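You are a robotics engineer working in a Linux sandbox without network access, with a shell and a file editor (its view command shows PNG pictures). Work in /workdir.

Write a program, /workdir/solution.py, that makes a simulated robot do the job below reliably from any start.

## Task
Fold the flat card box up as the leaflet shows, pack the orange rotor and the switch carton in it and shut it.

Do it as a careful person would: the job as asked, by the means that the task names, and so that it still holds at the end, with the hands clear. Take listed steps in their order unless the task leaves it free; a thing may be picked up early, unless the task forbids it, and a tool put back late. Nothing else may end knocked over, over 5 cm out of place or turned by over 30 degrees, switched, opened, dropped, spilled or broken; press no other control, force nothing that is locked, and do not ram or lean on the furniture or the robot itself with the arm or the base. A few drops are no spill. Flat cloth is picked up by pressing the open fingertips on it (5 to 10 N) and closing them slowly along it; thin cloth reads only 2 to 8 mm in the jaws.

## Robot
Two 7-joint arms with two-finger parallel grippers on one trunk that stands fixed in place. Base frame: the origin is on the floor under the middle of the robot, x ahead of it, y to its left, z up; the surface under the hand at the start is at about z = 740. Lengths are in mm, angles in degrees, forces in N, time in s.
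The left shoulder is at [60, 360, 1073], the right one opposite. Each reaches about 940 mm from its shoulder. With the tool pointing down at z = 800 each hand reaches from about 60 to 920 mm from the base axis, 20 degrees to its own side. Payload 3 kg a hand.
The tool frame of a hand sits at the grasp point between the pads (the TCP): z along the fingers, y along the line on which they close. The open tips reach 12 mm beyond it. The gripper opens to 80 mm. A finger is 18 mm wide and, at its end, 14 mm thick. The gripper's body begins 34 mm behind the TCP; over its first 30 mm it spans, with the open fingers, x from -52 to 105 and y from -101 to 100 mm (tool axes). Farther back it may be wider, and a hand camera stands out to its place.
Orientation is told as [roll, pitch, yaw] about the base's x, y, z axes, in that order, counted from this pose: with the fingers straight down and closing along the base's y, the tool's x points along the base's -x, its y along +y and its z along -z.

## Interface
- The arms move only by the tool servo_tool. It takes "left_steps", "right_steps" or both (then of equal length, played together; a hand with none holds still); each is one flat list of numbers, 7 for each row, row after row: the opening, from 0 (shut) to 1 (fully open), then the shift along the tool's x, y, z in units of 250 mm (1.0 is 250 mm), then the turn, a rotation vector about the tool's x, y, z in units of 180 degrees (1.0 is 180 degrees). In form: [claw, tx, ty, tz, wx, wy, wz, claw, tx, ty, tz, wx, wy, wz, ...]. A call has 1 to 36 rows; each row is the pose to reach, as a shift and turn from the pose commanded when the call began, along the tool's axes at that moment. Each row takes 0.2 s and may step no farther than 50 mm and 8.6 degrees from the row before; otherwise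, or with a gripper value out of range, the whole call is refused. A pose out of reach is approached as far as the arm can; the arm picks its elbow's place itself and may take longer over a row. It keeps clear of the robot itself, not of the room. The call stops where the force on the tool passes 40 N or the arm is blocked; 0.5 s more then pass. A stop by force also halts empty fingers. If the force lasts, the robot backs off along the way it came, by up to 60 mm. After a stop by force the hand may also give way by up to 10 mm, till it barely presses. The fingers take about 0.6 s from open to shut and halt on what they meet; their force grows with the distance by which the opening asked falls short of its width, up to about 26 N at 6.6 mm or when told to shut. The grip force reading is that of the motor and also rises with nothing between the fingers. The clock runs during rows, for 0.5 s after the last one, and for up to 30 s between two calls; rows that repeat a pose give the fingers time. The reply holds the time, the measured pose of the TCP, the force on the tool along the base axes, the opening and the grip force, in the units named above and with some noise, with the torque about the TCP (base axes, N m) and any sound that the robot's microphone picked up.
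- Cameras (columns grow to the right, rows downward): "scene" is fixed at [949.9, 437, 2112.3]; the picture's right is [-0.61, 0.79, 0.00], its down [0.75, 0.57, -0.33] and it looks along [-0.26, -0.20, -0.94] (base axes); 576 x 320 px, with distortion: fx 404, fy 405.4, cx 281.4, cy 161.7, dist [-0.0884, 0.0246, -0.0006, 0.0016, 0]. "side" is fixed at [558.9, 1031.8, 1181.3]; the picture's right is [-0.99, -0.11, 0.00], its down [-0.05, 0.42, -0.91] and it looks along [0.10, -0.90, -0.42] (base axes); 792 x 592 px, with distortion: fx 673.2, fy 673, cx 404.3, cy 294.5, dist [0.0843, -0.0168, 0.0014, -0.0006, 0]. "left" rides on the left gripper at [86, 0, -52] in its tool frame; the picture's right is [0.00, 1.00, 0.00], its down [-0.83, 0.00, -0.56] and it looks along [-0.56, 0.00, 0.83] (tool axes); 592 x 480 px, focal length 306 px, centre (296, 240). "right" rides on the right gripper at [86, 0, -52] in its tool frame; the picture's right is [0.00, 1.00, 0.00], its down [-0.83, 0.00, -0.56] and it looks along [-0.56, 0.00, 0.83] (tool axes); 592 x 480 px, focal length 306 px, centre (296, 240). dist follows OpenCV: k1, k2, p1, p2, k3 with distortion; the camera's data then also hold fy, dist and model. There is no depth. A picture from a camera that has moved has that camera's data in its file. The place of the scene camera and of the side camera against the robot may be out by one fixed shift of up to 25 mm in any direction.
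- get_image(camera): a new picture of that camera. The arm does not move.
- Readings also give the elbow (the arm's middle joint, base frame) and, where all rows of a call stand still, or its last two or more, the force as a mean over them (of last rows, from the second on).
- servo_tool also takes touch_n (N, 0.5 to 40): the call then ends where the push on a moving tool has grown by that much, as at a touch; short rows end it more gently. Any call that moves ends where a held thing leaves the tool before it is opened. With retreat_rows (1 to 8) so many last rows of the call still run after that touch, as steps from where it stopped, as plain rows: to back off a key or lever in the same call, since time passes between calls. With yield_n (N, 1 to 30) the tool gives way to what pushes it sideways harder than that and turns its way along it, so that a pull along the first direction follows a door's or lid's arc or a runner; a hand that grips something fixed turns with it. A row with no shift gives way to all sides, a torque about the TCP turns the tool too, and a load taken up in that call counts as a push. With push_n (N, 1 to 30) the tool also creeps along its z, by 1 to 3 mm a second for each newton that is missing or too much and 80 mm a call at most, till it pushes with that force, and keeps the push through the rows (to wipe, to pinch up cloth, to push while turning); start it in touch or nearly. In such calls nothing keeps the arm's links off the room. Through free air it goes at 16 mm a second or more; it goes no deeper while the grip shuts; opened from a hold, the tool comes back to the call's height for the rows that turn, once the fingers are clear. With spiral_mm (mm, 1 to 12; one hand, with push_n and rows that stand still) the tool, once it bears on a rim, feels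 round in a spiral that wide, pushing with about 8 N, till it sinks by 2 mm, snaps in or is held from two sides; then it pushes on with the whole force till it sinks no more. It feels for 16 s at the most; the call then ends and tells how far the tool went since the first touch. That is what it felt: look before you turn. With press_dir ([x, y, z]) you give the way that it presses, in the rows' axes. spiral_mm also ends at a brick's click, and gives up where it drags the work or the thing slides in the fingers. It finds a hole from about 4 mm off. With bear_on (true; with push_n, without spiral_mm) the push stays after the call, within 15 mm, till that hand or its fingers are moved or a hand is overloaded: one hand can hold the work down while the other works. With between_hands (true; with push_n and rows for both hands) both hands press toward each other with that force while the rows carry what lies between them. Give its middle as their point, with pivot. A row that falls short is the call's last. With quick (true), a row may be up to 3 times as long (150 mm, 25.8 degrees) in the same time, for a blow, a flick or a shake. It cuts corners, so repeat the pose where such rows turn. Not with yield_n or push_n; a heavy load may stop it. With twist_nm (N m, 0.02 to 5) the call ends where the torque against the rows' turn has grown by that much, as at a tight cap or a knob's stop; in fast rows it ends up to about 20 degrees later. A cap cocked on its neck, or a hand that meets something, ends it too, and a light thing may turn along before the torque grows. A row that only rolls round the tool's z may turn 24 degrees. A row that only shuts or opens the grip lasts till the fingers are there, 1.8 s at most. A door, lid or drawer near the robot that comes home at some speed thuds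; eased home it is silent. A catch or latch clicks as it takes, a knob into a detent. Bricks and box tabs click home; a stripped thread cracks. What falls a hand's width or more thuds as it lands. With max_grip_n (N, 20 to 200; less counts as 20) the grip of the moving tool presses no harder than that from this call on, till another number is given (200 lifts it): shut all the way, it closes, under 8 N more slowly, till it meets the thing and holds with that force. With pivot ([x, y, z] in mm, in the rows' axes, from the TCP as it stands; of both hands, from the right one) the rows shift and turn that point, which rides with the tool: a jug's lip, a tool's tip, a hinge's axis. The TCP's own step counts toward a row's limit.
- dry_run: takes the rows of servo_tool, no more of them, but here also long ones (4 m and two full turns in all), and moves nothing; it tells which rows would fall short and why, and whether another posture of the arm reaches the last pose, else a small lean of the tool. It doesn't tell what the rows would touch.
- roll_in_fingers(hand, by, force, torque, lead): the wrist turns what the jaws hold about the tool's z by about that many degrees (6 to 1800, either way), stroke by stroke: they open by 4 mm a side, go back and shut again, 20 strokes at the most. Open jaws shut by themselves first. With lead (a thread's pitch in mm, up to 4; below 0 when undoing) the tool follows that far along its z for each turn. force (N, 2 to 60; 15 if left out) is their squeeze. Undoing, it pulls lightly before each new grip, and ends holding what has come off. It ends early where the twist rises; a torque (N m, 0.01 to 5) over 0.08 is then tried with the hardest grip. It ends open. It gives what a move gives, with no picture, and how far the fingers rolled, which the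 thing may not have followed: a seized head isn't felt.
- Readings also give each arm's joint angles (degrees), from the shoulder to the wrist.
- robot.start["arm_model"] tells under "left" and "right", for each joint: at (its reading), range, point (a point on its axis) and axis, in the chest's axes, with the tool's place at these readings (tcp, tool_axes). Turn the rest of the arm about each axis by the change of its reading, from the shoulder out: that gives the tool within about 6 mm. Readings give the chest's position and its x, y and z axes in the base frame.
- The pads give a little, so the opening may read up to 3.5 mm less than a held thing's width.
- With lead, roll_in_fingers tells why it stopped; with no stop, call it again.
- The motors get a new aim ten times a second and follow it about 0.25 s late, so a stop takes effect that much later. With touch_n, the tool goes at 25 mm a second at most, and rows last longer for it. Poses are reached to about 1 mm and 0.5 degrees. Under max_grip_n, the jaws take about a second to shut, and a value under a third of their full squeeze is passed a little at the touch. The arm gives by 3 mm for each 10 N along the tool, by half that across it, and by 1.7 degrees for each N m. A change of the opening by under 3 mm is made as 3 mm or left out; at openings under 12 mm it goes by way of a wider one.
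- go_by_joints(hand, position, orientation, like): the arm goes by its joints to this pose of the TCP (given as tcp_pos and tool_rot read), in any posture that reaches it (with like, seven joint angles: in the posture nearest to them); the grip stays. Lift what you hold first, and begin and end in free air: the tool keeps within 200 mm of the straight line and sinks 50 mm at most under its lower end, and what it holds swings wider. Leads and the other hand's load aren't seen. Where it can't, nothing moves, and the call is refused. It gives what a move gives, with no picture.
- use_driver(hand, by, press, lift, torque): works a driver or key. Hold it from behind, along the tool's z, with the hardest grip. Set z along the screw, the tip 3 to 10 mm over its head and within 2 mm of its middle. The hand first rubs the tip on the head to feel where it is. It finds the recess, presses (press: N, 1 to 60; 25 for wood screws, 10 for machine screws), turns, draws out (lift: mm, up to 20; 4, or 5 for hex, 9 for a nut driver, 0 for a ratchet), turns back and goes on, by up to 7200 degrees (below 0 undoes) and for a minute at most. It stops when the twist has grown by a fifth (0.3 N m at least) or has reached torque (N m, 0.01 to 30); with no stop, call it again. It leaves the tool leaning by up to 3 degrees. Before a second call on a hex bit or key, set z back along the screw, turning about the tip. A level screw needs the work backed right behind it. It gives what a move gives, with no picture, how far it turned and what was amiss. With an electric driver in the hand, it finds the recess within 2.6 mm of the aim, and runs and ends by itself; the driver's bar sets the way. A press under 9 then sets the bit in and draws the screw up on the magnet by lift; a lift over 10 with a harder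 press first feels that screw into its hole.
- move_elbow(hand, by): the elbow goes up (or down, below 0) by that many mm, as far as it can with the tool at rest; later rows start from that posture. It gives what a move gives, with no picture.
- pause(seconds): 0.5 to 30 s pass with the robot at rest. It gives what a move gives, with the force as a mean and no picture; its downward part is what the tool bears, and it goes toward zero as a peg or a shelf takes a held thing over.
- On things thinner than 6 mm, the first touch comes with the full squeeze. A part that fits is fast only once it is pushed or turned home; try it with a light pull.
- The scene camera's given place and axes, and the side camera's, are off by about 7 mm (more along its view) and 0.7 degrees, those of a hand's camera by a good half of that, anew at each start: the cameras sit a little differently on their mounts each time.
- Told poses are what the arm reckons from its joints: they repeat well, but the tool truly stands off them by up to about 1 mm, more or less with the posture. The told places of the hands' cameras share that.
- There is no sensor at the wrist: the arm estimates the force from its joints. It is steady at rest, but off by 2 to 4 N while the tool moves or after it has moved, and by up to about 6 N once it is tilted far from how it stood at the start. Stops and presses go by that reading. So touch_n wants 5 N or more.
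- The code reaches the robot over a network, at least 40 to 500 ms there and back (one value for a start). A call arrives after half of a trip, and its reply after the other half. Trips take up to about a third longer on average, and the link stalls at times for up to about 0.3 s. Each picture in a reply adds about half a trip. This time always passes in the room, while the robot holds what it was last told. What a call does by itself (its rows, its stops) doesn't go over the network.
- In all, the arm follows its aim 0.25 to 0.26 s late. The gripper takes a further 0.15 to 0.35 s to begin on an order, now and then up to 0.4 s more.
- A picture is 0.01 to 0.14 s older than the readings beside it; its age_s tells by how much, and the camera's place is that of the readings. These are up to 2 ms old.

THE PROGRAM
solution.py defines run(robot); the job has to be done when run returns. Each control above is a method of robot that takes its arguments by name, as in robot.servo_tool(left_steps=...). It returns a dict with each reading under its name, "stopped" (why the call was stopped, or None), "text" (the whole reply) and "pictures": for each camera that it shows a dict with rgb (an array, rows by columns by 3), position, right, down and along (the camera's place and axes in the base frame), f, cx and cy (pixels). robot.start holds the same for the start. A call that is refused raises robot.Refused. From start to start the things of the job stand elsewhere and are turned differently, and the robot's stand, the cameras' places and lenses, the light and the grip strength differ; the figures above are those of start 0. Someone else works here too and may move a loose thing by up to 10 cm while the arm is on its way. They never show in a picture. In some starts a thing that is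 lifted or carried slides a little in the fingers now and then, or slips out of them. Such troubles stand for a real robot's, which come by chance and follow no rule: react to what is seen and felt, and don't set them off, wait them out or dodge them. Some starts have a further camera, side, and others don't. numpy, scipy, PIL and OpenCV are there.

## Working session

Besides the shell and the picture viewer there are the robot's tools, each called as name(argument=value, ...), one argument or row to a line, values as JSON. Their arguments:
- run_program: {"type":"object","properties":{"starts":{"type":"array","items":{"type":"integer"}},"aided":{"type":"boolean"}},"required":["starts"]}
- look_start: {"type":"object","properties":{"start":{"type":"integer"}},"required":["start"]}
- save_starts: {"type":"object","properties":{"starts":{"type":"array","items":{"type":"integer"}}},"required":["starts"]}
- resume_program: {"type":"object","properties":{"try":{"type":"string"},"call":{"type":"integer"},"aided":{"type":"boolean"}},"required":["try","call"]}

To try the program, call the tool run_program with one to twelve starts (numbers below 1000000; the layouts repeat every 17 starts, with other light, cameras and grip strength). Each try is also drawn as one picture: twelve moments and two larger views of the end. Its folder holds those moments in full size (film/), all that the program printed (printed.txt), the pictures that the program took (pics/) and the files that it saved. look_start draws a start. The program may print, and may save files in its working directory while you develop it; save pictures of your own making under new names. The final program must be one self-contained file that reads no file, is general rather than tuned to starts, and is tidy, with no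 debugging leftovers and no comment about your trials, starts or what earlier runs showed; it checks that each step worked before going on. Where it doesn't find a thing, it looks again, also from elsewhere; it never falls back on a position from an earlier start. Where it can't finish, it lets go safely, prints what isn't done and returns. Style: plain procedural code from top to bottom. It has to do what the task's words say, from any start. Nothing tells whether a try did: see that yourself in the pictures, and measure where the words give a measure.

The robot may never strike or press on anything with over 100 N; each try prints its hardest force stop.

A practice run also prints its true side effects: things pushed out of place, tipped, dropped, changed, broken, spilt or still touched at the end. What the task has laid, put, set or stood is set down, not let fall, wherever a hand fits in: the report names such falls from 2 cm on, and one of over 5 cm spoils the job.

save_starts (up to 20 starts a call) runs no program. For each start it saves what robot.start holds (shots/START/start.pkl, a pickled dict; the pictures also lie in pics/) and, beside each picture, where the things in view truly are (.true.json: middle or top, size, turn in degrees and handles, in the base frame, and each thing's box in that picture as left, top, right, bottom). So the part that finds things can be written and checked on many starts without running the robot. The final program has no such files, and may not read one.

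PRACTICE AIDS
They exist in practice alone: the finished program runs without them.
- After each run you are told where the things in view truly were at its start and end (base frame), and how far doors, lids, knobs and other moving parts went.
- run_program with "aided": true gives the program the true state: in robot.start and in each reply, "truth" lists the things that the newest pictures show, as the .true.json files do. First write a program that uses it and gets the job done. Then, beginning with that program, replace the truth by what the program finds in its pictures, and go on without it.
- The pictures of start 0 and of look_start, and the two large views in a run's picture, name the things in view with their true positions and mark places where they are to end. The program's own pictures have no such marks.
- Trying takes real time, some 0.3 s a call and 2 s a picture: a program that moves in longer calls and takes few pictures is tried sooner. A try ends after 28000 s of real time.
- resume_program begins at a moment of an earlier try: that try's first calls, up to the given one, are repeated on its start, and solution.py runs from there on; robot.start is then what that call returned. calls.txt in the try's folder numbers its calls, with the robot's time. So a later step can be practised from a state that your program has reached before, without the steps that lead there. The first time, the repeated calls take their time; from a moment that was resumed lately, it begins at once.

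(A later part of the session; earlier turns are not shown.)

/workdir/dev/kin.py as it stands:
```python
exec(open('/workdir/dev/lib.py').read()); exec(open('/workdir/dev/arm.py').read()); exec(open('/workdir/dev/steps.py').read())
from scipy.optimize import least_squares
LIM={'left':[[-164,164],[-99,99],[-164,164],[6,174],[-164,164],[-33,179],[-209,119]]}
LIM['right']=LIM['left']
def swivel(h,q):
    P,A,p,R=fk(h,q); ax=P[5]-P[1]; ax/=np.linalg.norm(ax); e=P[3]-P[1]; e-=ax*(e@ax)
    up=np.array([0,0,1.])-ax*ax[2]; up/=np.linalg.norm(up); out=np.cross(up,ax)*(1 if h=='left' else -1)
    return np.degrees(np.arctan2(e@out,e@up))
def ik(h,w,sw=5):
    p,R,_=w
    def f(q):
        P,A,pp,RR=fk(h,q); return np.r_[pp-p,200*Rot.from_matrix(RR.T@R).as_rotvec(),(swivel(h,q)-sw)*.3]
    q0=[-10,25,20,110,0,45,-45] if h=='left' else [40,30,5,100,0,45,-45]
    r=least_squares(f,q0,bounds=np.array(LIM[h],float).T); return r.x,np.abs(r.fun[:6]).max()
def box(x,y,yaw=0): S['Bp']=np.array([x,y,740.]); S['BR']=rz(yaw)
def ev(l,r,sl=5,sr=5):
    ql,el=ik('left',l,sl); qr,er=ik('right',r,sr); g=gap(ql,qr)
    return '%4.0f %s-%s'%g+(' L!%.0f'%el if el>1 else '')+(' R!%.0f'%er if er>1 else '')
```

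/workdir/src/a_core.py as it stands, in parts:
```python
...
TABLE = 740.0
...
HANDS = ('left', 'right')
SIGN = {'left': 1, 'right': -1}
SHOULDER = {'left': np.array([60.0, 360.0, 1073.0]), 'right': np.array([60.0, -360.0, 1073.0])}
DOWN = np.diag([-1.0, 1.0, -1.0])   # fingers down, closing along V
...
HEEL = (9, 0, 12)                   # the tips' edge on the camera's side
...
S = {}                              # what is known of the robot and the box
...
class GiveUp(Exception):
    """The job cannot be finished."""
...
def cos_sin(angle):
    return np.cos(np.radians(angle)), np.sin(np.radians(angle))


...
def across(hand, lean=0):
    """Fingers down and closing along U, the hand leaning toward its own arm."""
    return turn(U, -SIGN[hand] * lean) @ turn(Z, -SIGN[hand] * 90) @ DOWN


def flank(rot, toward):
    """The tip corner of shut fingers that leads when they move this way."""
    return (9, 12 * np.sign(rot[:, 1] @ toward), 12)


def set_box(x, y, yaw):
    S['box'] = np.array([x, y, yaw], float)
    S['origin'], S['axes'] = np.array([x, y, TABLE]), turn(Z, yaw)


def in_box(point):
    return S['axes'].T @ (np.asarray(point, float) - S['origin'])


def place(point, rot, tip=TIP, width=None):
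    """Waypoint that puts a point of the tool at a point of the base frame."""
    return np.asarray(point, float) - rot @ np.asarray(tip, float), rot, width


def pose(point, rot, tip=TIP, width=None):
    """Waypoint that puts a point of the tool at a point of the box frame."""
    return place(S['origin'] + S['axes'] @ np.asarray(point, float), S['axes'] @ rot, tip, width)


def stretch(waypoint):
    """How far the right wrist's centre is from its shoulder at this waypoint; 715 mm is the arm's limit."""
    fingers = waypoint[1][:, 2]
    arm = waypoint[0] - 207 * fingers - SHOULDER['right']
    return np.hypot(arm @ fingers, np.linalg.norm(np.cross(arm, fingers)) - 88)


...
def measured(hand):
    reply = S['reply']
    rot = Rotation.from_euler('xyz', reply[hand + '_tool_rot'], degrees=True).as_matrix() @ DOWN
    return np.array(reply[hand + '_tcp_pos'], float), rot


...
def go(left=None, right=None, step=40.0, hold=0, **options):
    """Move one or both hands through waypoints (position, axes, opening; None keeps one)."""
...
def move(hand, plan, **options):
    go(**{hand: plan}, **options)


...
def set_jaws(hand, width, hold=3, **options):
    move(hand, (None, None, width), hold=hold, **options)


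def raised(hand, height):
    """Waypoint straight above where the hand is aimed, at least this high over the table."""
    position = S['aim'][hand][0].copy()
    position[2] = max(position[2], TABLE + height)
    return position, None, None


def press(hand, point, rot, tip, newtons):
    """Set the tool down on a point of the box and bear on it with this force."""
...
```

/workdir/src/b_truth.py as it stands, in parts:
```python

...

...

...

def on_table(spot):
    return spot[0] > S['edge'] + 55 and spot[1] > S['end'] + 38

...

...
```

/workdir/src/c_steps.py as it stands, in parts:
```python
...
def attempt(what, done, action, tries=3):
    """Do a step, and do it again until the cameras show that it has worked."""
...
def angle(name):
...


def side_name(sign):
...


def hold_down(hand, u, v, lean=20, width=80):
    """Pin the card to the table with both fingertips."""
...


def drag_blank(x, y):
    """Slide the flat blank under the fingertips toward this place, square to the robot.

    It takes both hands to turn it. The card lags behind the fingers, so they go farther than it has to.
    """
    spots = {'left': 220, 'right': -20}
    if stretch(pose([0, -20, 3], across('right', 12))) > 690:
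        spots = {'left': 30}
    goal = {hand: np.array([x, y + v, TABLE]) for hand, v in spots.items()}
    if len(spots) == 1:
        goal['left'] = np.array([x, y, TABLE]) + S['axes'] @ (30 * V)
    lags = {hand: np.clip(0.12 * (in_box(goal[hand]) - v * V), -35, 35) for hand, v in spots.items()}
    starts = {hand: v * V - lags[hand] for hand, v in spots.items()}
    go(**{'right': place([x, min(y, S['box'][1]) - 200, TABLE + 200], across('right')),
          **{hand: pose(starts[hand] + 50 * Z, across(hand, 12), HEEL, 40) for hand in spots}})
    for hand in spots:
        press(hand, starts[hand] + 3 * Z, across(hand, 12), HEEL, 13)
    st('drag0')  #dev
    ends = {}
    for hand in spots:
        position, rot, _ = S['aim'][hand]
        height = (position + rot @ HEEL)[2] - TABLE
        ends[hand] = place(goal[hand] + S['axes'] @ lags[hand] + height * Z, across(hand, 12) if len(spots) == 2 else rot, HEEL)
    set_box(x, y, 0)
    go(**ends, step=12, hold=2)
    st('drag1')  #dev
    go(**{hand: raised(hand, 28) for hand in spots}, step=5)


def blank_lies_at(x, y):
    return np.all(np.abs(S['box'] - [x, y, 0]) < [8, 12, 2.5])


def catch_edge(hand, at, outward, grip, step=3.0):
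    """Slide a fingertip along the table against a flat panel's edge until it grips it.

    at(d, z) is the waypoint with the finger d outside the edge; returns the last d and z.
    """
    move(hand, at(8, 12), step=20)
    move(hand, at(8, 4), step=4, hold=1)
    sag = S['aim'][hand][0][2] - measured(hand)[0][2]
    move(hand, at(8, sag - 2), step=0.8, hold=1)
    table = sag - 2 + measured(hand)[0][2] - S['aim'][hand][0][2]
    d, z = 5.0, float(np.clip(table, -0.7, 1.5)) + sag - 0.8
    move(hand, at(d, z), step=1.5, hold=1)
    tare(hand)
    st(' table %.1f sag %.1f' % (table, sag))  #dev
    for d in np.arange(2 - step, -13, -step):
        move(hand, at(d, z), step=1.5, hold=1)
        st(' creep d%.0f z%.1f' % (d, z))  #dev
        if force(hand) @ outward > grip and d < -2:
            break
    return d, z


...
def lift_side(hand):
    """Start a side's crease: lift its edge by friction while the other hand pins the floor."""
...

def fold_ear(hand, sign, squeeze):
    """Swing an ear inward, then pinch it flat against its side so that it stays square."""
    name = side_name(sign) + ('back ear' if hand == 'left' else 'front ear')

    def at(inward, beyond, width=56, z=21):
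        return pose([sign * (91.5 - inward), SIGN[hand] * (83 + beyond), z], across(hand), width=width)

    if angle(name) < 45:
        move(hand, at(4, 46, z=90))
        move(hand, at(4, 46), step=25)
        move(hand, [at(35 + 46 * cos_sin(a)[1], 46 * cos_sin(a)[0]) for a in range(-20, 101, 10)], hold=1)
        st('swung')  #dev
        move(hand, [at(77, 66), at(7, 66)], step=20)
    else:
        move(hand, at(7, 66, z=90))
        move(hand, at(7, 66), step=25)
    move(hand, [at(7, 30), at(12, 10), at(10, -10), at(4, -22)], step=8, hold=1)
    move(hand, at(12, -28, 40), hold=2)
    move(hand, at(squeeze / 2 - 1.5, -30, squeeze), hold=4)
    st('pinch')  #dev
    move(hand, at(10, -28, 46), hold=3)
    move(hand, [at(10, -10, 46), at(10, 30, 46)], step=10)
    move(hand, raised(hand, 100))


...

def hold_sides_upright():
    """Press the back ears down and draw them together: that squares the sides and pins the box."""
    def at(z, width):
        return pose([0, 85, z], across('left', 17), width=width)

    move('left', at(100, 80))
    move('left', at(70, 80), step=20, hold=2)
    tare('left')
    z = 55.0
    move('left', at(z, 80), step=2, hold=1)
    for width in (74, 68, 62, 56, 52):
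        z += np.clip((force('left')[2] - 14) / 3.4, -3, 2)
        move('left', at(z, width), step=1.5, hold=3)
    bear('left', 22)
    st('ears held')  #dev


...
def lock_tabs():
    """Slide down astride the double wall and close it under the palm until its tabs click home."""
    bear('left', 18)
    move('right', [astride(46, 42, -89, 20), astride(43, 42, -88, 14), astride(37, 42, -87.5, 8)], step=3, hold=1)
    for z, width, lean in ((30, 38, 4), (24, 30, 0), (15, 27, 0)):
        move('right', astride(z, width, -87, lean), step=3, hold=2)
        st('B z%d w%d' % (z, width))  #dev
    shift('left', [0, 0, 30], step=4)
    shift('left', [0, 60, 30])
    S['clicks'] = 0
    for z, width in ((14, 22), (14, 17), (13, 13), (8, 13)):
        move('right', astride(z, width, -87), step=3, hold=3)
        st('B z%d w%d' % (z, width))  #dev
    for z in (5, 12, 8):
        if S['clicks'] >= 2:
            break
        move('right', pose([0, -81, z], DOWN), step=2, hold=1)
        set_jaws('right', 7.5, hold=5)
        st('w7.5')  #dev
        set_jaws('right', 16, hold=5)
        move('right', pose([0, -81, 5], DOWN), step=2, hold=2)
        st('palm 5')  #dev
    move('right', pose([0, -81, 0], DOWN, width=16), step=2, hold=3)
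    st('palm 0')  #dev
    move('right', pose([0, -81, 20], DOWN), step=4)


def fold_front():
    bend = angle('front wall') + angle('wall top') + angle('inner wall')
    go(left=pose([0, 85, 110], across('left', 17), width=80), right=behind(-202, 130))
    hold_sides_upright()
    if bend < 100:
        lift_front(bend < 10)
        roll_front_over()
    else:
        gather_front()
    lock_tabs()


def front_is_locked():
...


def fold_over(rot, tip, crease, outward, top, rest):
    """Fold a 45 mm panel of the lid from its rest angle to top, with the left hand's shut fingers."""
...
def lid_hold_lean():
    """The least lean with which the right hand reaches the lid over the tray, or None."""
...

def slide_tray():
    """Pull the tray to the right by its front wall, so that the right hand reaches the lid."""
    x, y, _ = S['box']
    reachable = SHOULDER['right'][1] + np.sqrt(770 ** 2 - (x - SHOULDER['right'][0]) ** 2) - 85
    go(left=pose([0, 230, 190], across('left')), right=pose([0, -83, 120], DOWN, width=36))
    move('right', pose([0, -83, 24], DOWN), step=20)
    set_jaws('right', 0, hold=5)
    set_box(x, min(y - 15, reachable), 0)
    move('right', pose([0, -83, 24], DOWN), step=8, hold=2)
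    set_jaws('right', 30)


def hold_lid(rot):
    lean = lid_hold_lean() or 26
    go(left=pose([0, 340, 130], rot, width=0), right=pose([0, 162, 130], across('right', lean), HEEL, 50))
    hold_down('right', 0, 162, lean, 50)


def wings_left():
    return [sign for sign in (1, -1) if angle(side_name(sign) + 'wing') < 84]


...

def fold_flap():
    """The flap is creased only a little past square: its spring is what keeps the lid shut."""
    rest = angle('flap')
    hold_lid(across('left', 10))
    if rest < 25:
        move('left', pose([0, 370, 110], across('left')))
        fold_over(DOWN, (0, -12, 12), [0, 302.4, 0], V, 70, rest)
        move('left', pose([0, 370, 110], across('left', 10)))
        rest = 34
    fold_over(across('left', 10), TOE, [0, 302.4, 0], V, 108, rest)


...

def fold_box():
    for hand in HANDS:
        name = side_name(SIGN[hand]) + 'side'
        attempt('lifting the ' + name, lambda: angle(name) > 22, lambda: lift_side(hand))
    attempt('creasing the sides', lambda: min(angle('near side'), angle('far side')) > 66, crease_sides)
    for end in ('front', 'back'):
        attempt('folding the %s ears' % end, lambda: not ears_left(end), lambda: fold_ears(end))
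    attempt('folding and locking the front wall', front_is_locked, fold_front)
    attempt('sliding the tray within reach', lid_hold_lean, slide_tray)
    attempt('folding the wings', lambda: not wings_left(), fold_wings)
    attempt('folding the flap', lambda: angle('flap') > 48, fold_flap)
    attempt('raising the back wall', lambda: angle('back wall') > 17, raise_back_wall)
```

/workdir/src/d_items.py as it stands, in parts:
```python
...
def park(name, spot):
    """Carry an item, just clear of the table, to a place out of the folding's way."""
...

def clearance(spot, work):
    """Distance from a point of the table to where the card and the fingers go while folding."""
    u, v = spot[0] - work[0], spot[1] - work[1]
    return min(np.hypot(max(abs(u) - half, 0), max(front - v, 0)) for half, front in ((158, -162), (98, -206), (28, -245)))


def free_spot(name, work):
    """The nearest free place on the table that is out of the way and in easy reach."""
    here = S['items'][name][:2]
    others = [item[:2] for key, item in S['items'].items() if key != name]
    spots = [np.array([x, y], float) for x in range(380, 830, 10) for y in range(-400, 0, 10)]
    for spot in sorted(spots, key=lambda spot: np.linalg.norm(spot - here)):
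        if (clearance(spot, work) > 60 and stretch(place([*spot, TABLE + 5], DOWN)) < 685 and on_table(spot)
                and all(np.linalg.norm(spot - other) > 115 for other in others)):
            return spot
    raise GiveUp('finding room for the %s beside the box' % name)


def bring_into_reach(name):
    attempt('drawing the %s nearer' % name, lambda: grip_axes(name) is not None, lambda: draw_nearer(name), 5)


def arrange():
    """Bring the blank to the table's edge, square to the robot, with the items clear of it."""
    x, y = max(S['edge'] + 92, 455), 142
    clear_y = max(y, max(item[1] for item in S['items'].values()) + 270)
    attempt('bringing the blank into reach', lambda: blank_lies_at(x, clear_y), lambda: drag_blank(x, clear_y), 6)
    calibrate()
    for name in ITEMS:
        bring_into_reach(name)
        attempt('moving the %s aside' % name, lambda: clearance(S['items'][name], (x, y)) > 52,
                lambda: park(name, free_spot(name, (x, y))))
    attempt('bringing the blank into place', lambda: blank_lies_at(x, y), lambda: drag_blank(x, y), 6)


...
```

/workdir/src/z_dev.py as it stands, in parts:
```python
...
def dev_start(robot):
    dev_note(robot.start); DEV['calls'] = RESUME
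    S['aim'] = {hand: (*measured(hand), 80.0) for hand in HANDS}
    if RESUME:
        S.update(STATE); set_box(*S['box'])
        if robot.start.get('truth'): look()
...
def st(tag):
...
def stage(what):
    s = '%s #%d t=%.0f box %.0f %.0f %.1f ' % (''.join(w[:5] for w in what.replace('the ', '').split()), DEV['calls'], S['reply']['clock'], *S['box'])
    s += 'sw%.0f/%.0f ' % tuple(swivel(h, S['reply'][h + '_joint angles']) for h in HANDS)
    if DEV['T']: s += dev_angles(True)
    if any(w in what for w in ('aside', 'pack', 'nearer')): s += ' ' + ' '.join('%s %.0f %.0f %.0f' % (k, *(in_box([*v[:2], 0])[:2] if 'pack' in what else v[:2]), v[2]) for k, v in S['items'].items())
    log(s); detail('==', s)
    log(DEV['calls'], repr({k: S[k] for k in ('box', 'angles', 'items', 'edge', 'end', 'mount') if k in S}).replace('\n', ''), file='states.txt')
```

```bash
cd /workdir; for t in 061_start2 061_start5 061_start9 058_start11; do echo $t; grep -A12 "B z15" runs/$t/detail.txt | sed 's/ t=[0-9]*//; s/  */ /g; s/L 0 14[0-9] [0-9.]* F [-0-9]* [-0-9]* [-0-9]* w52//; s/sw[-0-9/]*//' | grep -v "home\|==\|hold\|table\|creep" | cut -c1-130; done
```

```text
061_start2
B z15 w27 #182 L 2 85 42.5 F 0 -1 17 w48 R 0 -72 16.8 F 0 2 5 w28  | 2 4 y1 iw=59
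B z14 w22 #185 L -1 145 94.5 F 0 -2 -2 w52 R 0 -75 15.2 F 1 0 4 w24  | 2 2 y1 NB=90 FB=90 fw=89 iw=64
B z14 w17 #186 L -1 145 94.6 F 0 -2 -2 w52 R 1 -78 15.6 F 1 -1 6 w20  | 2 1 y1 Fs=89 wt=83 iw=83
B z13 w13 #187 L -1 145 94.6 F 0 -3 -2 w52 R 1 -80 15.7 F 2 1 8 w14  | 2 2 y1 Ns=88 wt=72 iw=100
B z8 w13 #188 L -1 145 94.7 F 0 -2 -2 w52 R 1 -80 13.7 F -3 -2 14 w15  | 2 2 y1 
 >> heard: click, click
w7.5 #190 L -1 145 94.6 F 0 -2 -2 w52 R 2 -80 10.6 F 1 1 13 w10  | 3 4 y1 wt=80
palm 5 #192 L -1 145 94.5 F 0 -2 -2 w52 R 2 -80 10.6 F 0 1 1 w16  | 3 4 y1 iw=99
palm 0 #193 L -1 145 94.7 F 0 -2 -2 w52 R 2 -79 9.9 F -2 -3 20 w16  | 3 4 y1 fw=90 wt=86 iw=93
061_start5
B z15 w27 #238 L 2 85 42.9 F -5 -1 27 w52 R 1 -73 17.5 F -2 2 4 w27  | 1 2 y1 iw=58
B z14 w22 #241  R 1 -76 15.0 F -3 0 4 w23  | 0 0 y2 Ns=90 Fs=90 NB=92 FB=91 fw=90 wt=92 iw=68
B z14 w17 #242  R 1 -78 15.5 F -2 2 5 w18  | 0 1 y2 Ns=89 Fs=89 wt=78 iw=89
 >> stopped in row 4 (right hand): the held thing left the tool
B z13 w13 #244  R 0 -81 13.1 F 0 1 1 w13  | 1 2 y2 iw=101
 >> heard: click, click
B z8 w13 #245  R 1 -80 11.0 F -2 0 5 w13  | 1 2 y2 wt=81 iw=99
palm 0 #246 L -1 146 94.1 F -2 -2 1 w52 R 1 -79 10.1 F -7 -1 17 w16  | 1 2 y2 fw=90 wt=87 iw=92
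061_start9
B z15 w27 #204 L 3 85 43.5 F -1 -1 31 w52 R 1 -72 17.4 F 1 2 4 w26  | 1 3 y1 iw=58
B z14 w22 #207  R 1 -76 15.5 F 1 -1 5 w23  | 0 2 y2 Ns=90 Fs=90 NB=90 FB=88 fw=90 wt=94 iw=67
B z14 w17 #208  R 1 -78 16.0 F 1 0 5 w19  | 0 1 y2 wt=82 iw=84
 >> stopped in row 4 (right hand): the held thing left the tool
B z13 w13 #210  R 0 -80 13.2 F 0 -1 0 w13  | 1 3 y2 Ns=89 Fs=89 wt=78 iw=102
 >> heard: click, click
B z8 w13 #211  R 1 -80 10.7 F -1 -1 4 w13  | 1 3 y2 wt=80 iw=99
palm 0 #212  R 1 -78 9.9 F -6 -1 16 w16  | 1 4 y2 NF=91 FF=91 fw=90 wt=86 iw=93
058_start11
B z15 w27 #169 L 0 85 42.3 F -1 -1 16 w49 R 0 -73 16.7 F -1 1 5 w27 | 0 2 y0 FF=91 NB=93 fw=90 iw=65
 >> stopped in row 4 (right hand): the held thing left the tool
B z14 w22 #173  R 0 -76 13.6 F 0 1 -1 w20 | 0 2 y0 FF=90 NB=90 FB=90 wt=82 iw=84
 >> stopped in row 4 (right hand): the held thing left the tool
B z14 w17 #175  R 0 -78 14.2 F 0 0 1 w16 | 0 4 y0 wt=70 iw=109
B z13 w13 #176  R 0 -80 13.3 F 0 -1 0 w14 | 0 3 y0 
palm 9 #177  R 0 -81 12.0 F -1 1 6 w14 | 0 3 y0 
w7.5 #178  R 0 -81 11.8 F -2 -2 8 w9 | 0 2 y0 wt=73 iw=108
w16 #179  R 0 -82 11.8 F 0 0 1 w16 | 0 1 y0 iw=106
 >> heard: click, click
palm 4 #180  R 0 -80 10.7 F -3 -3 15 w16 | 0 1 y0 FF=90 fw=90 wt=81 iw=98
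palm 2 #181  R 1 -80 10.3 F -5 -4 19 w16 | 0 1 y0 wt=84 iw=95
```

```bash
cd /workdir; ls runs/061_start14/pics | head -60 | tr '\n' ' '; sed -n 180,205p runs/061_start14/calls.txt | tr '\n' ';'; cat dev/mont.py
```

```text
000_left.json 000_left.png 000_right.json 000_right.png 000_scene.json 000_scene.png 000_side.json 000_side.png 003_scene.json 003_scene.png 004_left.json 004_left.png 005_right.json 005_right.png 021_left.json 021_left.png 022_right.json 022_right.png 038_left.json 038_left.png 039_right.json 039_right.png 042_left.json 042_left.png 043_right.json 043_right.png 046_left.json 046_left.png 047_right.json 047_right.png 070_left.json 070_left.png 071_right.json 071_right.png 094_left.json 094_left.png 095_right.json 095_right.png 107_left.json 107_left.png 108_right.json 108_right.png 141_left.json 141_left.png 142_right.json 142_right.png 176_left.json 176_left.png 177_right.json 177_right.png 240_left.json 240_left.png 241_right.json 241_right.png 286_left.json 286_left.png 287_right.json 287_right.png 180 291.1 s servo_tool;181 293.3 s servo_tool;182 294.3 s servo_tool;183 295.8 s servo_tool;184 297.7 s servo_tool;185 299.6 s servo_tool;186 301.4 s servo_tool;187 302.7 s servo_tool;188 305.0 s servo_tool;189 308.1 s servo_tool;190 309.3 s servo_tool;191 310.9 s servo_tool;192 313.1 s servo_tool;193 315.4 s servo_tool;194 317.2 s servo_tool;195 318.4 s servo_tool;196 320.6 s servo_tool;197 323.1 s servo_tool;198 324.5 s servo_tool;199 326.3 s servo_tool;200 327.9 s servo_tool;201 329.3 s servo_tool;202 332.4 s servo_tool;203 332.5 s get_image;204 332.7 s get_image;205 335.5 s servo_tool;import sys
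from PIL import Image, ImageDraw
import os
args=sys.argv[1:]
rot=False; cols=3; sc=1.0
while args[0].startswith('-'):
    a=args.pop(0)
    if a=='-r': rot=True
    elif a=='-c': cols=int(args.pop(0))
    elif a=='-s': sc=float(args.pop(0))
ims=[Image.open(a).convert('RGB') for a in args]
if rot: ims=[i.rotate(180) for i in ims]
ims=[i.resize((int(i.width*sc),int(i.height*sc)),Image.LANCZOS) for i in ims]
W=max(i.width for i in ims);H=max(i.height for i in ims)
cols=min(cols,len(ims))
m=Image.new('RGB',(W*cols,H*((len(ims)+cols-1)//cols)))
for j,i in enumerate(ims):
    ImageDraw.Draw(i).text((3,3),os.path.basename(args[j]),fill=(255,255,0))
    m.paste(i,((j%cols)*W,(j//cols)*H))
m.save('/workdir/dev/m.png')
```

```bash
cd /workdir; ls pics | head; grep -l -i leaflet runs/00[2-4]*/printed.txt runs/00[2-4]*/solution.py 2>/dev/null; ls runs/002_start6/pics runs/003_start0/pics | tr '\n' ' '
```

```text
runs/002_start6/pics: 000_left.json 000_left.png 000_right.json 000_right.png 000_scene.json 000_scene.png 000_side.json 000_side.png 002_left.json 002_left.png 004_left.json 004_left.png 007_left.json 007_left.png 009_left.json 009_left.png 012_left.json 012_left.png 014_left.json 014_left.png 017_left.json 017_left.png  runs/003_start0/pics: 000_left.json 000_left.png 000_right.json 000_right.png 000_scene.json 000_scene.png 000_side.json 000_side.png 003_side.json 003_side.png 006_side.json 006_side.png 010_side.json 010_side.png 013_side.json 013_side.png 015_side.json 015_side.png 016_left.json 016_left.png 
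```

```bash
cd /workdir; python3 dev/mont.py -c 3 -s 0.8 runs/002_start6/pics/0{07,09,12,14,17,04}_left.png
```

```text
(no output)
```

View /workdir/dev/m.png

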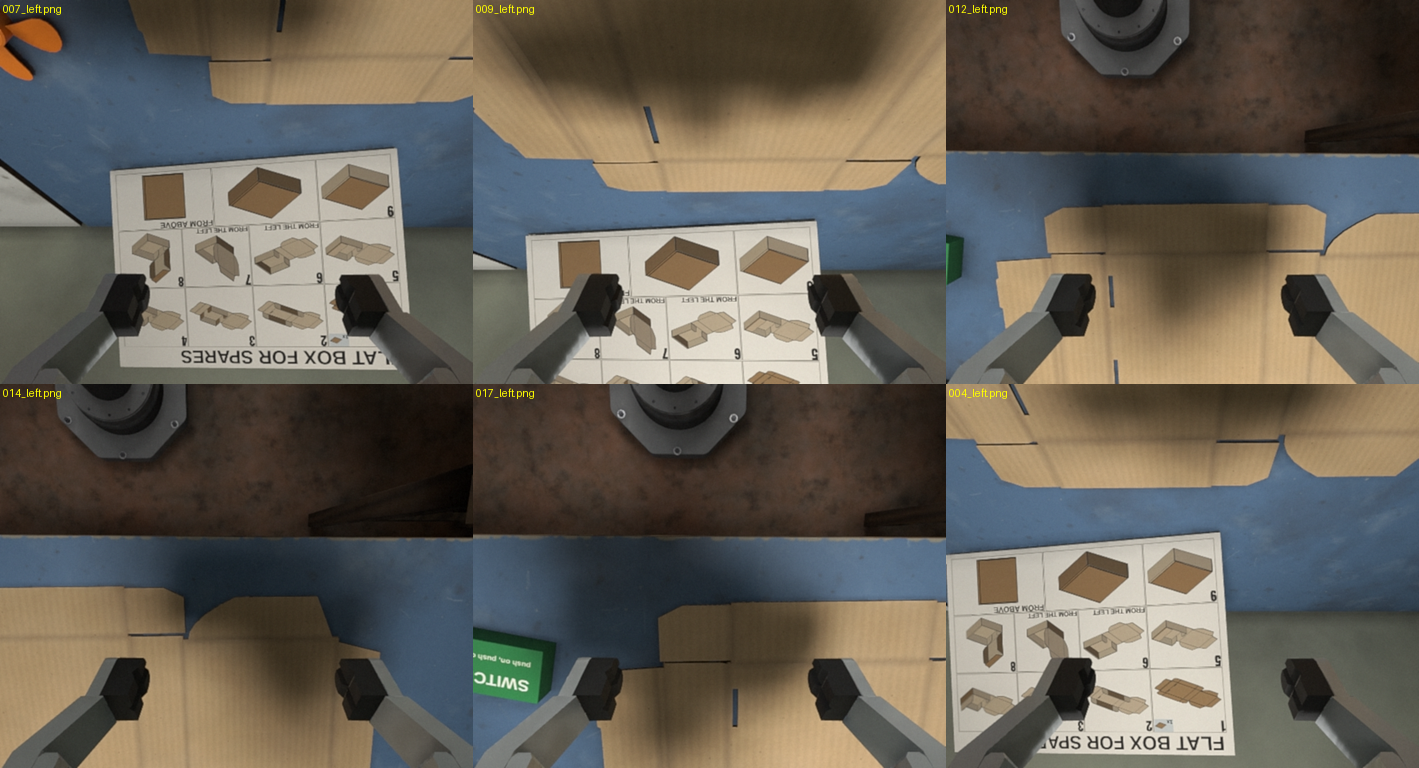

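```bash
cd /workdir; python3 - <<'E'
import re
p='src/c_steps.py'; s=open(p).read()
old=s[s.index("def drag_blank"):s.index("def catch_edge")]
new='''def drag_blank(x, y):
    """Slide the blank under the fingertips toward this place, square to the robot.

    It takes both hands to turn it. The card lags behind the fingers, so they go farther than it has to.
    """
    spots = {'left': 220, 'right': -20 if angle('far side') < 45 else -165}
    if stretch(pose([0, spots['right'], 3], across('right', 12))) > 690:
        spots = {'left': 30}
    goal = {hand: np.array([x, y + v, TABLE]) for hand, v in spots.items()}
    if len(spots) == 1:
        goal['left'] = np.array([x, y, TABLE]) + S['axes'] @ (30 * V)
    lags = {hand: np.clip(0.08 * (in_box(goal[hand]) - v * V), -25, 25) for hand, v in spots.items()}
    starts = {hand: v * V - lags[hand] for hand, v in spots.items()}
    go(**{'right': place([x, min(y, S['box'][1]) - 200, TABLE + 200], across('right')),
          **{hand: pose(starts[hand] + 70 * Z, across(hand, 12), HEEL, 40) for hand in spots}})
    for hand in spots:
        press(hand, starts[hand] + 3 * Z, across(hand, 12), HEEL, 12)
    st('drag0')  #dev
    ends = {}
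    for hand in spots:
        position, rot, _ = S['aim'][hand]
        height = (position + rot @ HEEL)[2] - TABLE
        ends[hand] = place(goal[hand] + S['axes'] @ lags[hand] + height * Z, across(hand, 12) if len(spots) == 2 else rot, HEEL)
    set_box(x, y, 0)
    go(**ends, step=7, hold=2, push_n=12)
    st('drag1')  #dev
    S['aim'].update({hand: (*measured(hand), 40) for hand in spots})
    go(**{hand: raised(hand, 28) for hand in spots}, step=5)


def blank_lies_at(x, y, slack=1):
    return np.all(np.abs(S['box'] - [x, y, 0]) < slack * np.array([8, 12, 2.5]))


def keep_in_place():
    """Bring the blank back if the folding has pushed it well away from where both hands reach it."""
    attempt('bringing the blank back', lambda: blank_lies_at(*S['work'], 2.5), lambda: drag_blank(*S['work']), 4)


'''
s=s.replace(old,new)
old=s[s.index("def fold_ear("):s.index("def hold_sides_upright")]
new='''def ear_name(end, sign):
    return side_name(sign) + end + ' ear'


def fold_ear(end, sign):
    """Swing an ear inward, then pinch it flat against its side so that it stays square."""
    hand, squeeze = ('right', 23) if end == 'front' else ('left', 11)
    sag = 27 * cos_sin(angle(side_name(sign) + 'side'))[0]

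    def at(inward, beyond, width=56, z=21):
        return pose([sign * (91.5 - inward), SIGN[hand] * (83 + beyond), z], across(hand), width=width)

    if end == 'front':
        hold_down('left', 0, 165)
    else:
        hold_down('right', 0, -165, lean=8)
    if angle(ear_name(end, sign)) < 45:
        move(hand, at(-sag, 46, 80, 90))
        move(hand, [at(-sag, 46, 80), at(4, 46)], step=20, hold=1)
        move(hand, [at(35 + 46 * cos_sin(a)[1], 46 * cos_sin(a)[0]) for a in range(-20, 101, 10)], hold=1)
        st('swung')  #dev
        move(hand, [at(77, 66), at(7, 66)], step=20)
    else:
        move(hand, at(7, 66, z=90))
        move(hand, at(7, 66), step=25)
    move(hand, [at(7, 30), at(12, 10), at(10, -10), at(4, -22)], step=8, hold=1)
    move(hand, at(12, -28, 40), hold=2)
    move(hand, at(squeeze / 2 - 1.5, -30, squeeze), hold=4)
    st('pinch')  #dev
    move(hand, at(10, -28, 46), hold=3)
    move(hand, [at(10, -10, 46), at(10, 30, 46)], step=10)


'''
s=s.replace(old,new)
old=s[s.index("    for z in (5, 12, 8):"):s.index("def fold_front")]
new='''    for width in (7.5, 6, 8.5, 5):
        for z, jaws in ((15, 13), (15, width), (0, width), (1, 13), (-1, 13)):
            if S['clicks'] < 2:
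                move('right', pose([0, -81, z], DOWN, width=jaws), step=2, hold=4)
                st('z%d w%.1f' % (z, jaws))  #dev
    if S['clicks'] >= 2:
        set_jaws('right', 16, hold=4)
        move('right', pose([0, -81, 0], DOWN), step=2, hold=3)
        st('palm 0')  #dev
    move('right', pose([0, -81, 16], DOWN), step=4)
    set_jaws('right', 70, hold=4)


'''
s=s.replace(old,new)
old=s[s.index("def slide_tray"):s.index("def hold_lid(")]
new='''def tray_is_in_reach():
    return lid_hold_lean() and abs(S['box'][2]) < 6 and abs(S['box'][0] - S['work'][0]) < 20


def slide_tray():
    """Pull the tray by its front wall to where both hands reach the lid."""
    x, y = S['work']
    reachable = SHOULDER['right'][1] + np.sqrt(770 ** 2 - (x - SHOULDER['right'][0]) ** 2) - 102
    go(left=pose([0, 230, 190], across('left')), right=pose([0, -83, 120], DOWN, width=36))
    move('right', pose([0, -83, 24], DOWN), step=20)
    set_jaws('right', 0, hold=5)
    set_box(x, min(y, reachable), 0)
    move('right', pose([0, -83, 24], DOWN), step=8, hold=2)
    set_jaws('right', 30)


'''
s=s.replace(old,new)
old=s[s.index("def wings_left"):s.index("def fold_flap")]
new='''def fold_wing(sign):
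    rot = across('left', 20)
    hold_lid(rot)
    fold_over(rot, flank(rot, -sign * U), [sign * 87, 270, 0], sign * U, 172, angle(side_name(sign) + 'wing'))


'''
s=s.replace(old,new)
old=s[s.index("def fold_box"):]
new='''def fold_box():
    for hand in HANDS:
        name = side_name(SIGN[hand]) + 'side'
        attempt('lifting the ' + name, lambda: angle(name) > 22, lambda: lift_side(hand))
    attempt('creasing the sides', lambda: min(angle('near side'), angle('far side')) > 66, crease_sides)
    for end in ('front', 'back'):
        for sign in (1, -1):
            name = ear_name(end, sign)
            if angle(name) < 78:  #dev
                keep_in_place()  #undent
            attempt('folding the ' + name, lambda: angle(name) > 77, lambda: fold_ear(end, sign))
    if not front_is_locked():  #dev
        keep_in_place()  #undent
    attempt('folding and locking the front wall', front_is_locked, fold_front)
    if angle('flap') < 48:  #dev
        attempt('sliding the tray within reach', tray_is_in_reach, slide_tray)  #undent
    for sign in (1, -1):
        name = side_name(sign) + 'wing'
        attempt('folding the ' + name, lambda: angle(name) > 84, lambda: fold_wing(sign))
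    if angle('back wall') < 17:  #dev
        attempt('folding the flap', lambda: angle('flap') > 48, fold_flap)  #undent
    attempt('raising the back wall', lambda: angle('back wall') > 17, raise_back_wall)
'''
s=s.replace(old,new)
open(p,'w').write(s)

p='src/d_items.py'; s=open(p).read()
old=s[s.index("def free_spot"):s.index("def bring_into_reach")]
new='''def free_spot(name):
    """A place on the table nearby that is out of the way, clear of the other item and in easy reach."""
    def room(spot):
        others = [np.linalg.norm(spot - item[:2]) - 104 for key, item in S['items'].items() if key != name]
        return min(clearance(spot) - 54, 690 - stretch(place([*spot, TABLE + 5], DOWN)), table_margin(spot) - 32, *others)

    spots = [np.array([x, y], float) for x in range(380, 830, 8) for y in range(-400, 0, 8)]
    spot = max(spots, key=lambda spot: min(room(spot), 12) - 0.02 * np.linalg.norm(spot - S['items'][name][:2]))
    if room(spot) < 0:
        raise GiveUp('finding room for the %s beside the box' % name)
    return spot


'''
s=s.replace(old,new)
s=s.replace('''def clearance(spot, work):
    """Distance from a point of the table to where the card and the fingers go while folding."""
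    u, v = spot[0] - work[0], spot[1] - work[1]''','''def clearance(spot):
    """Distance from a point of the table to where the card and the fingers go while folding."""
    u, v = spot[:2] - np.array(S['work'])''')
s=s.replace("    x, y = max(S['edge'] + 92, 455), 142\n","    x, y = S['work'] = max(S['edge'] + 92, 455), 142\n")
s=s.replace('''lambda: clearance(S['items'][name], (x, y)) > 52,
                lambda: park(name, free_spot(name, (x, y))))''','''lambda: clearance(S['items'][name]) > 50, lambda: park(name, free_spot(name)))''')
open(p,'w').write(s)
p='src/b_truth.py'; s=open(p).read()
s=s.replace('''def on_table(spot):
    return spot[0] > S['edge'] + 55 and spot[1] > S['end'] + 38''','''def table_margin(spot):
    return min(spot[0] - S['edge'] - 15, spot[1] - S['end'])''')
open(p,'w').write(s)
p='src/z_dev.py'; s=open(p).read()
s=s.replace("'edge', 'end', 'mount')","'edge', 'end', 'mount', 'work')")
s=s.replace("S.update(STATE); set_box(*S['box'])","S.update(STATE); set_box(*S['box']); S.setdefault('work', (max(S['edge'] + 92, 455), 142))")
open(p,'w').write(s)
E
cat > src/extra.py <<'E'

def fold_box():
    raise GiveUp('test')
E
./mk truth; python3 dev/mock.py 0 2>&1 | tail -2
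```

```text
GIVEUP test
{}
```

run_program(
  starts=[0,3],
  aided=true,
)

```text
start 0: the program ran to its end; ended at 132 s after 87 calls; force stops 2, the hardest at 40 N; side effects: none; picture: runs/062_start0/film.png
truly, at the start (base frame, mm): flat card box middle [639.0, 216.0, 741.0], turned 23.0 degrees; orange rotor middle [727.0, -183.0, 749.0], turned 5.0 degrees; flat card box inside top [638.0, 217.0, 743.0], turned 23.0 degrees; switch carton middle [779.0, -59.0, 749.0], turned 52.0 degrees; flat card box left back ear middle [487.0, 274.0, 741.0], turned to 0.0 degrees (shut 90.0, open 0.0); flat card box back wall middle [595.0, 320.0, 741.0], turned to -0.0 degrees (shut 90.0, open 0.0); flat card box left side middle [530.0, 170.0, 741.0], turned to 0.0 degrees (shut 90.0, open 0.0); flat card box left lid wing middle [453.0, 381.0, 741.0], turned to 0.0 degrees (shut 90.0, open 0.0); flat card box lid middle [553.0, 420.0, 741.0], turned to -0.0 degrees (shut 90.0, open 0.0); flat card box left front ear middle [574.0, 66.0, 741.0], turned to -0.0 degrees (shut 90.0, open 0.0); flat card box right back ear middle [704.0, 365.0, 741.0], turned to 0.0 degrees (shut 90.0, open 0.0); flat card box front wall middle [683.0, 111.0, 741.0], turned to -0.0 degrees (shut 90.0, open 0.0); flat card box right side middle [748.0, 262.0, 741.0], turned to -0.0 degrees (shut 90.0, open 0.0); flat card box inner wall middle [706.0, 57.0, 741.0], turned to -0.0 degrees (shut 90.0, open 0.0); flat card box wall top middle [695.0, 84.0, 741.0], turned to -0.0 degrees (shut 90.0, open 0.0); flat card box right lid wing middle [651.0, 465.0, 741.0], turned to 0.0 degrees (shut 90.0, open 0.0)
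truly, at the end (base frame, mm): flat card box middle [563.0, 140.0, 742.0], turned 1.0 degrees; orange rotor middle [727.0, -183.0, 749.0], turned 5.0 degrees; flat card box inside top [563.0, 141.0, 743.0], turned 1.0 degrees; switch carton middle [779.0, -59.0, 749.0], turned 52.0 degrees; flat card box front wall middle [564.0, 27.0, 742.0], turned to 0.0 degrees (shut 90.0, open 0.0); flat card box wall top middle [564.0, -3.0, 742.0], turned to -0.0 degrees (shut 90.0, open 0.0); flat card box inner wall middle [564.0, -33.0, 742.0], turned to -0.0 degrees (shut 90.0, open 0.0); flat card box lid middle [560.0, 361.0, 741.0], turned to -0.0 degrees (shut 90.0, open 0.0); flat card box back wall middle [561.0, 253.0, 741.0], turned to -0.0 degrees (shut 90.0, open 0.0); flat card box left front ear middle [446.0, 26.0, 742.0], turned to 0.0 degrees (shut 90.0, open 0.0); flat card box right front ear middle [682.0, 28.0, 742.0], turned to 0.0 degrees (shut 90.0, open 0.0); flat card box left lid wing middle [453.0, 363.0, 741.0], turned to -0.0 degrees (shut 90.0, open 0.0); flat card box right lid wing middle [668.0, 366.0, 742.0], turned to 0.1 degrees (shut 90.0, open 0.0); flat card box left back ear middle [444.0, 251.0, 742.0], turned to 0.0 degrees (shut 90.0, open 0.0); flat card box right back ear middle [680.0, 254.0, 742.0], turned to 0.0 degrees (shut 90.0, open 0.0); flat card box lid flap middle [559.0, 464.0, 742.0], turned to 0.1 degrees (shut 90.0, open 0.0)
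truly, parts that move: flat card box left back ear turns from 90 (shut) to 0 (open) degrees: 0 at the start, 0 to 0 on the way, 0 at the end; flat card box back wall turns from 90 (shut) to 0 (open) degrees: -0 at the start, -0 to -0 on the way, -0 at the end; flat card box left side turns from 90 (shut) to 0 (open) degrees: 0 at the start, 0 to 0 on the way, 0 at the end; flat card box left lid wing turns from 90 (shut) to 0 (open) degrees: 0 at the start, 0 to 0 on the way, -0 at the end; flat card box lid turns from 90 (shut) to 0 (open) degrees: -0 at the start, -0 to -0 on the way, -0 at the end; flat card box left front ear turns from 90 (shut) to 0 (open) degrees: -0 at the start, -0 to -0 on the way, 0 at the end; flat card box right back ear turns from 90 (shut) to 0 (open) degrees: 0 at the start, 0 to 0 on the way, 0 at the end; flat card box front wall turns from 90 (shut) to 0 (open) degrees: -0 at the start, -0 to -0 on the way, 0 at the end
bringing the blank into reach: stopped in row 11 (left hand): the force on the tool passed its limit at 40 N (the readings are from after the stop); the commanded pose is now the measured one
bringing the blank into reach: stopped in row 4 (left hand): the force on the tool passed its limit at 40 N (the readings are from after the stop); the commanded pose is now the measured one
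Not done: test, and what follows it.

start 3: the program ran to its end; ended at 150 s after 106 calls; force stops 1, the hardest at 40 N; side effects: none; picture: runs/062_start3/film.png
truly, at the start (base frame, mm): flat card box middle [665.0, 265.0, 741.0], turned -4.0 degrees; orange rotor middle [864.0, -49.0, 749.0], turned -44.0 degrees; flat card box inside top [665.0, 267.0, 743.0], turned -4.0 degrees; switch carton middle [631.0, -104.0, 749.0], turned 140.0 degrees; flat card box left side middle [547.0, 274.0, 741.0], turned to 0.0 degrees (shut 90.0, open 0.0); flat card box left back ear middle [556.0, 387.0, 741.0], turned to 0.0 degrees (shut 90.0, open 0.0); flat card box left front ear middle [538.0, 162.0, 741.0], turned to -0.0 degrees (shut 90.0, open 0.0); flat card box back wall middle [673.0, 378.0, 741.0], turned to -0.0 degrees (shut 90.0, open 0.0); flat card box left lid wing middle [574.0, 498.0, 741.0], turned to 0.0 degrees (shut 90.0, open 0.0); flat card box front wall middle [656.0, 152.0, 741.0], turned to -0.0 degrees (shut 90.0, open 0.0); flat card box wall top middle [654.0, 123.0, 741.0], turned to -0.0 degrees (shut 90.0, open 0.0); flat card box inner wall middle [651.0, 93.0, 741.0], turned to -0.0 degrees (shut 90.0, open 0.0); flat card box lid middle [682.0, 486.0, 741.0], turned to 0.0 degrees (shut 90.0, open 0.0); flat card box right side middle [782.0, 256.0, 741.0], turned to 0.0 degrees (shut 90.0, open 0.0); flat card box right back ear middle [791.0, 369.0, 741.0], turned to 0.0 degrees (shut 90.0, open 0.0)
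truly, at the end (base frame, mm): flat card box middle [608.0, 140.0, 742.0], turned -1.0 degrees; orange rotor middle [763.0, -90.0, 749.0], turned -44.0 degrees; flat card box inside top [608.0, 141.0, 743.0], turned -1.0 degrees; switch carton middle [667.0, -152.0, 749.0], turned 140.0 degrees; flat card box front wall middle [607.0, 26.0, 742.0], turned to 0.0 degrees (shut 90.0, open 0.0); flat card box wall top middle [606.0, -4.0, 742.0], turned to -0.0 degrees (shut 90.0, open 0.0); flat card box inner wall middle [606.0, -33.0, 742.0], turned to -0.0 degrees (shut 90.0, open 0.0); flat card box lid middle [612.0, 361.0, 741.0], turned to -0.0 degrees (shut 90.0, open 0.0); flat card box back wall middle [610.0, 253.0, 742.0], turned to 0.0 degrees (shut 90.0, open 0.0); flat card box left front ear middle [489.0, 29.0, 742.0], turned to 0.0 degrees (shut 90.0, open 0.0); flat card box right front ear middle [725.0, 25.0, 742.0], turned to 0.0 degrees (shut 90.0, open 0.0); flat card box left lid wing middle [504.0, 366.0, 742.0], turned to 0.1 degrees (shut 90.0, open 0.0); flat card box right lid wing middle [719.0, 363.0, 742.0], turned to 0.1 degrees (shut 90.0, open 0.0); flat card box left back ear middle [492.0, 254.0, 742.0], turned to 0.0 degrees (shut 90.0, open 0.0); flat card box right back ear middle [728.0, 250.0, 742.0], turned to 0.0 degrees (shut 90.0, open 0.0); flat card box left side middle [490.0, 141.0, 742.0], turned to 0.0 degrees (shut 90.0, open 0.0)
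truly, parts that move: flat card box left side turns from 90 (shut) to 0 (open) degrees: 0 at the start, 0 to 0 on the way, 0 at the end; flat card box left back ear turns from 90 (shut) to 0 (open) degrees: 0 at the start, 0 to 0 on the way, 0 at the end; flat card box left front ear turns from 90 (shut) to 0 (open) degrees: -0 at the start, -0 to -0 on the way, 0 at the end; flat card box back wall turns from 90 (shut) to 0 (open) degrees: -0 at the start, -0 to -0 on the way, 0 at the end; flat card box left lid wing turns from 90 (shut) to 0 (open) degrees: 0 at the start, 0 to 0.1 on the way, 0.1 at the end; flat card box front wall turns from 90 (shut) to 0 (open) degrees: -0 at the start, -0 to -0 on the way, 0 at the end; flat card box wall top turns from 90 (shut) to 0 (open) degrees: -0 at the start, -0 to -0 on the way, -0 at the end; flat card box inner wall turns from 90 (shut) to 0 (open) degrees: -0 at the start, -0 to -0 on the way, -0 at the end
bringing the blank into reach: stopped in row 6 (right hand): the force on the tool passed its limit at 40 N (the readings are from after the stop); the commanded pose is now the measured one
Not done: test, and what follows it.
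```

```bash
cd /workdir; dev/L | cut -c1-150; grep -h "drag\|>>" runs/062_start0/detail.txt | cut -c1-150
```

```text
# 062_start0
surve #5 t=3 box 639 216 22.8 sw-1/-0 
bringblankintoreach #16 t=24 box 555 210 19.9 sw0/8 
TROUBLE bringing the blank into reach stopped in row 11 (left hand): the force on the tool passed its limit at 40 N (the readings are from after the
bringblankintoreach #29 t=44 box 561 211 10.4 sw0/8 
bringblankintoreach #42 t=64 box 560 212 5.8 sw0/8 
bringblankintoreach #53 t=81 box 561 212 3.3 sw1/8 
TROUBLE bringing the blank into reach stopped in row 4 (left hand): the force on the tool passed its limit at 40 N (the readings are from after the 
bringblankintoreach #65 t=99 box 562 212 2.1 sw1/9 
calib #72 t=108 box 562 212 2.1 sw0/10 
bringblankintoplace #87 t=131 box 563 140 0.6 sw1/9 
GIVEUP test
# 062_start3
surve #5 t=2 box 665 265 -4.3 sw-1/-0 
bringblankintoreach #16 t=21 box 613 222 -5.8 sw0/7 
bringblankintoreach #29 t=40 box 607 222 -2.6 sw1/8 
TROUBLE bringing the blank into reach stopped in row 6 (right hand): the force on the tool passed its limit at 40 N (the readings are from after the
bringblankintoreach #39 t=52 box 608 222 -2.8 sw1/8 
bringblankintoreach #52 t=68 box 606 222 -1.3 sw2/9 
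calib #59 t=76 box 606 222 -1.3 sw2/10 
drawirotorneare #69 t=90 box 606 222 -1.3 sw2/9 rotor 814 -69 1 carton 631 -104 140
drawirotorneare #79 t=105 box 606 222 -1.3 sw2/10 rotor 763 -90 1 carton 631 -104 140
movincartoaside #94 t=131 box 606 222 -1.3 sw2/10 rotor 763 -90 1 carton 667 -152 140
bringblankintoplace #106 t=150 box 608 140 -1.0 sw2/9 
GIVEUP test
drag0 #10 t=14 L 6 19 5.1 F -6 1 8 w40 sw4/5 | 0 0 y23 
drag1 #11 t=18 L -9 19 5.0 F 6 0 15 w39 sw7/5 | -1 -1 y20 
drag0 #23 t=35 L -10 213 4.4 F -4 -2 26 w39 R 0 -12 5.3 F 1 -2 11 w40 sw6/18 | 0 0 y20 
   >> stopped in row 11 (left hand): the force on the tool passed its limit at 40 N 
drag0 #36 t=57 L -4 213 5.2 F -4 0 8 w40 R 1 -11 4.9 F -3 -2 11 w40 sw4/16 | 0 0 y10 
drag1 #37 t=59 L 2 213 5.0 F -11 0 14 w39 R 2 -11 5.1 F 4 -2 10 w40 sw4/14 | 2 1 y6 
drag0 #47 t=73 L -1 210 4.9 F 0 -3 12 w40 R -2 -10 4.8 F -2 -4 15 w40 sw5/16 | 1 0 y6 
drag1 #48 t=75 L 2 211 4.9 F -9 0 12 w39 R 0 -11 5.1 F 3 0 12 w40 sw4/14 | 2 1 y3 
drag0 #59 t=93 L 0 211 4.7 F 0 -2 13 w40 R -3 -11 4.9 F -4 -5 19 w40 sw5/15 | 0 0 y3 
   >> stopped in row 4 (left hand): the force on the tool passed its limit at 40 N 
drag0 #81 t=123 L -1 217 4.8 F -4 1 10 w40 R 0 -5 5.0 F -4 -3 11 w40 sw5/16 | 0 0 y2 
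drag1 #82 t=126 L 1 207 4.6 F -5 6 12 w40 R 0 -11 5.0 F 0 6 15 w40 sw6/15 | 3 0 y1 
```

```bash
cd /workdir; python3 - <<'E'
p='src/c_steps.py'; s=open(p).read()
old=s[s.index("def drag_blank"):s.index("def blank_lies_at")]
new='''def drag_blank(x, y):
    """Slide the blank under the fingertips toward this place; with both hands, also square it to the robot."""
    spots, yaw = {'left': 240, 'right': -168}, 0
    if stretch(pose([0, spots['right'], 3], across('right', 10))) > 690:
        spots, yaw = {'left': 30}, S['box'][2]
        x += 240 * max(0, cos_sin(yaw)[1])
    go(**{'right': place([x, min(y, S['box'][1]) - 200, TABLE + 200], across('right')),
          **{hand: pose([0, v, 70], across(hand, 10), HEEL, 40) for hand, v in spots.items()}})
    for hand, v in spots.items():
        press(hand, [0, v, 3], across(hand, 10), HEEL, 11)
    st('drag0')  #dev
    tips = {hand: S['aim'][hand][0] + S['aim'][hand][1] @ HEEL for hand in spots}
    set_box(x, y, yaw)
    ends = {}
    for hand, v in spots.items():
        way = [0, v, 0] - in_box(tips[hand]) * [1, 1, 0]
        height = tips[hand][2] - TABLE + 0.6 * way[0] / max(np.linalg.norm(way), 3)
        ends[hand] = pose([0, v, height] + np.clip(0.1 * way, -4, 4), across(hand, 10), HEEL)
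    go(**ends, step=10, hold=2)
    st('drag1')  #dev
    go(**{hand: raised(hand, 28) for hand in spots}, step=5)


'''
s=s.replace(old,new)
open(p,'w').write(s)
E
./mk truth; for s in 0 5; do python3 dev/mock.py $s ik 2>&1 | tail -2; done
```

```text
GIVEUP test
{}
GIVEUP test
{'go_home reach right': (-2,), 'calibrate/go_home reach right': (-2,)}
```

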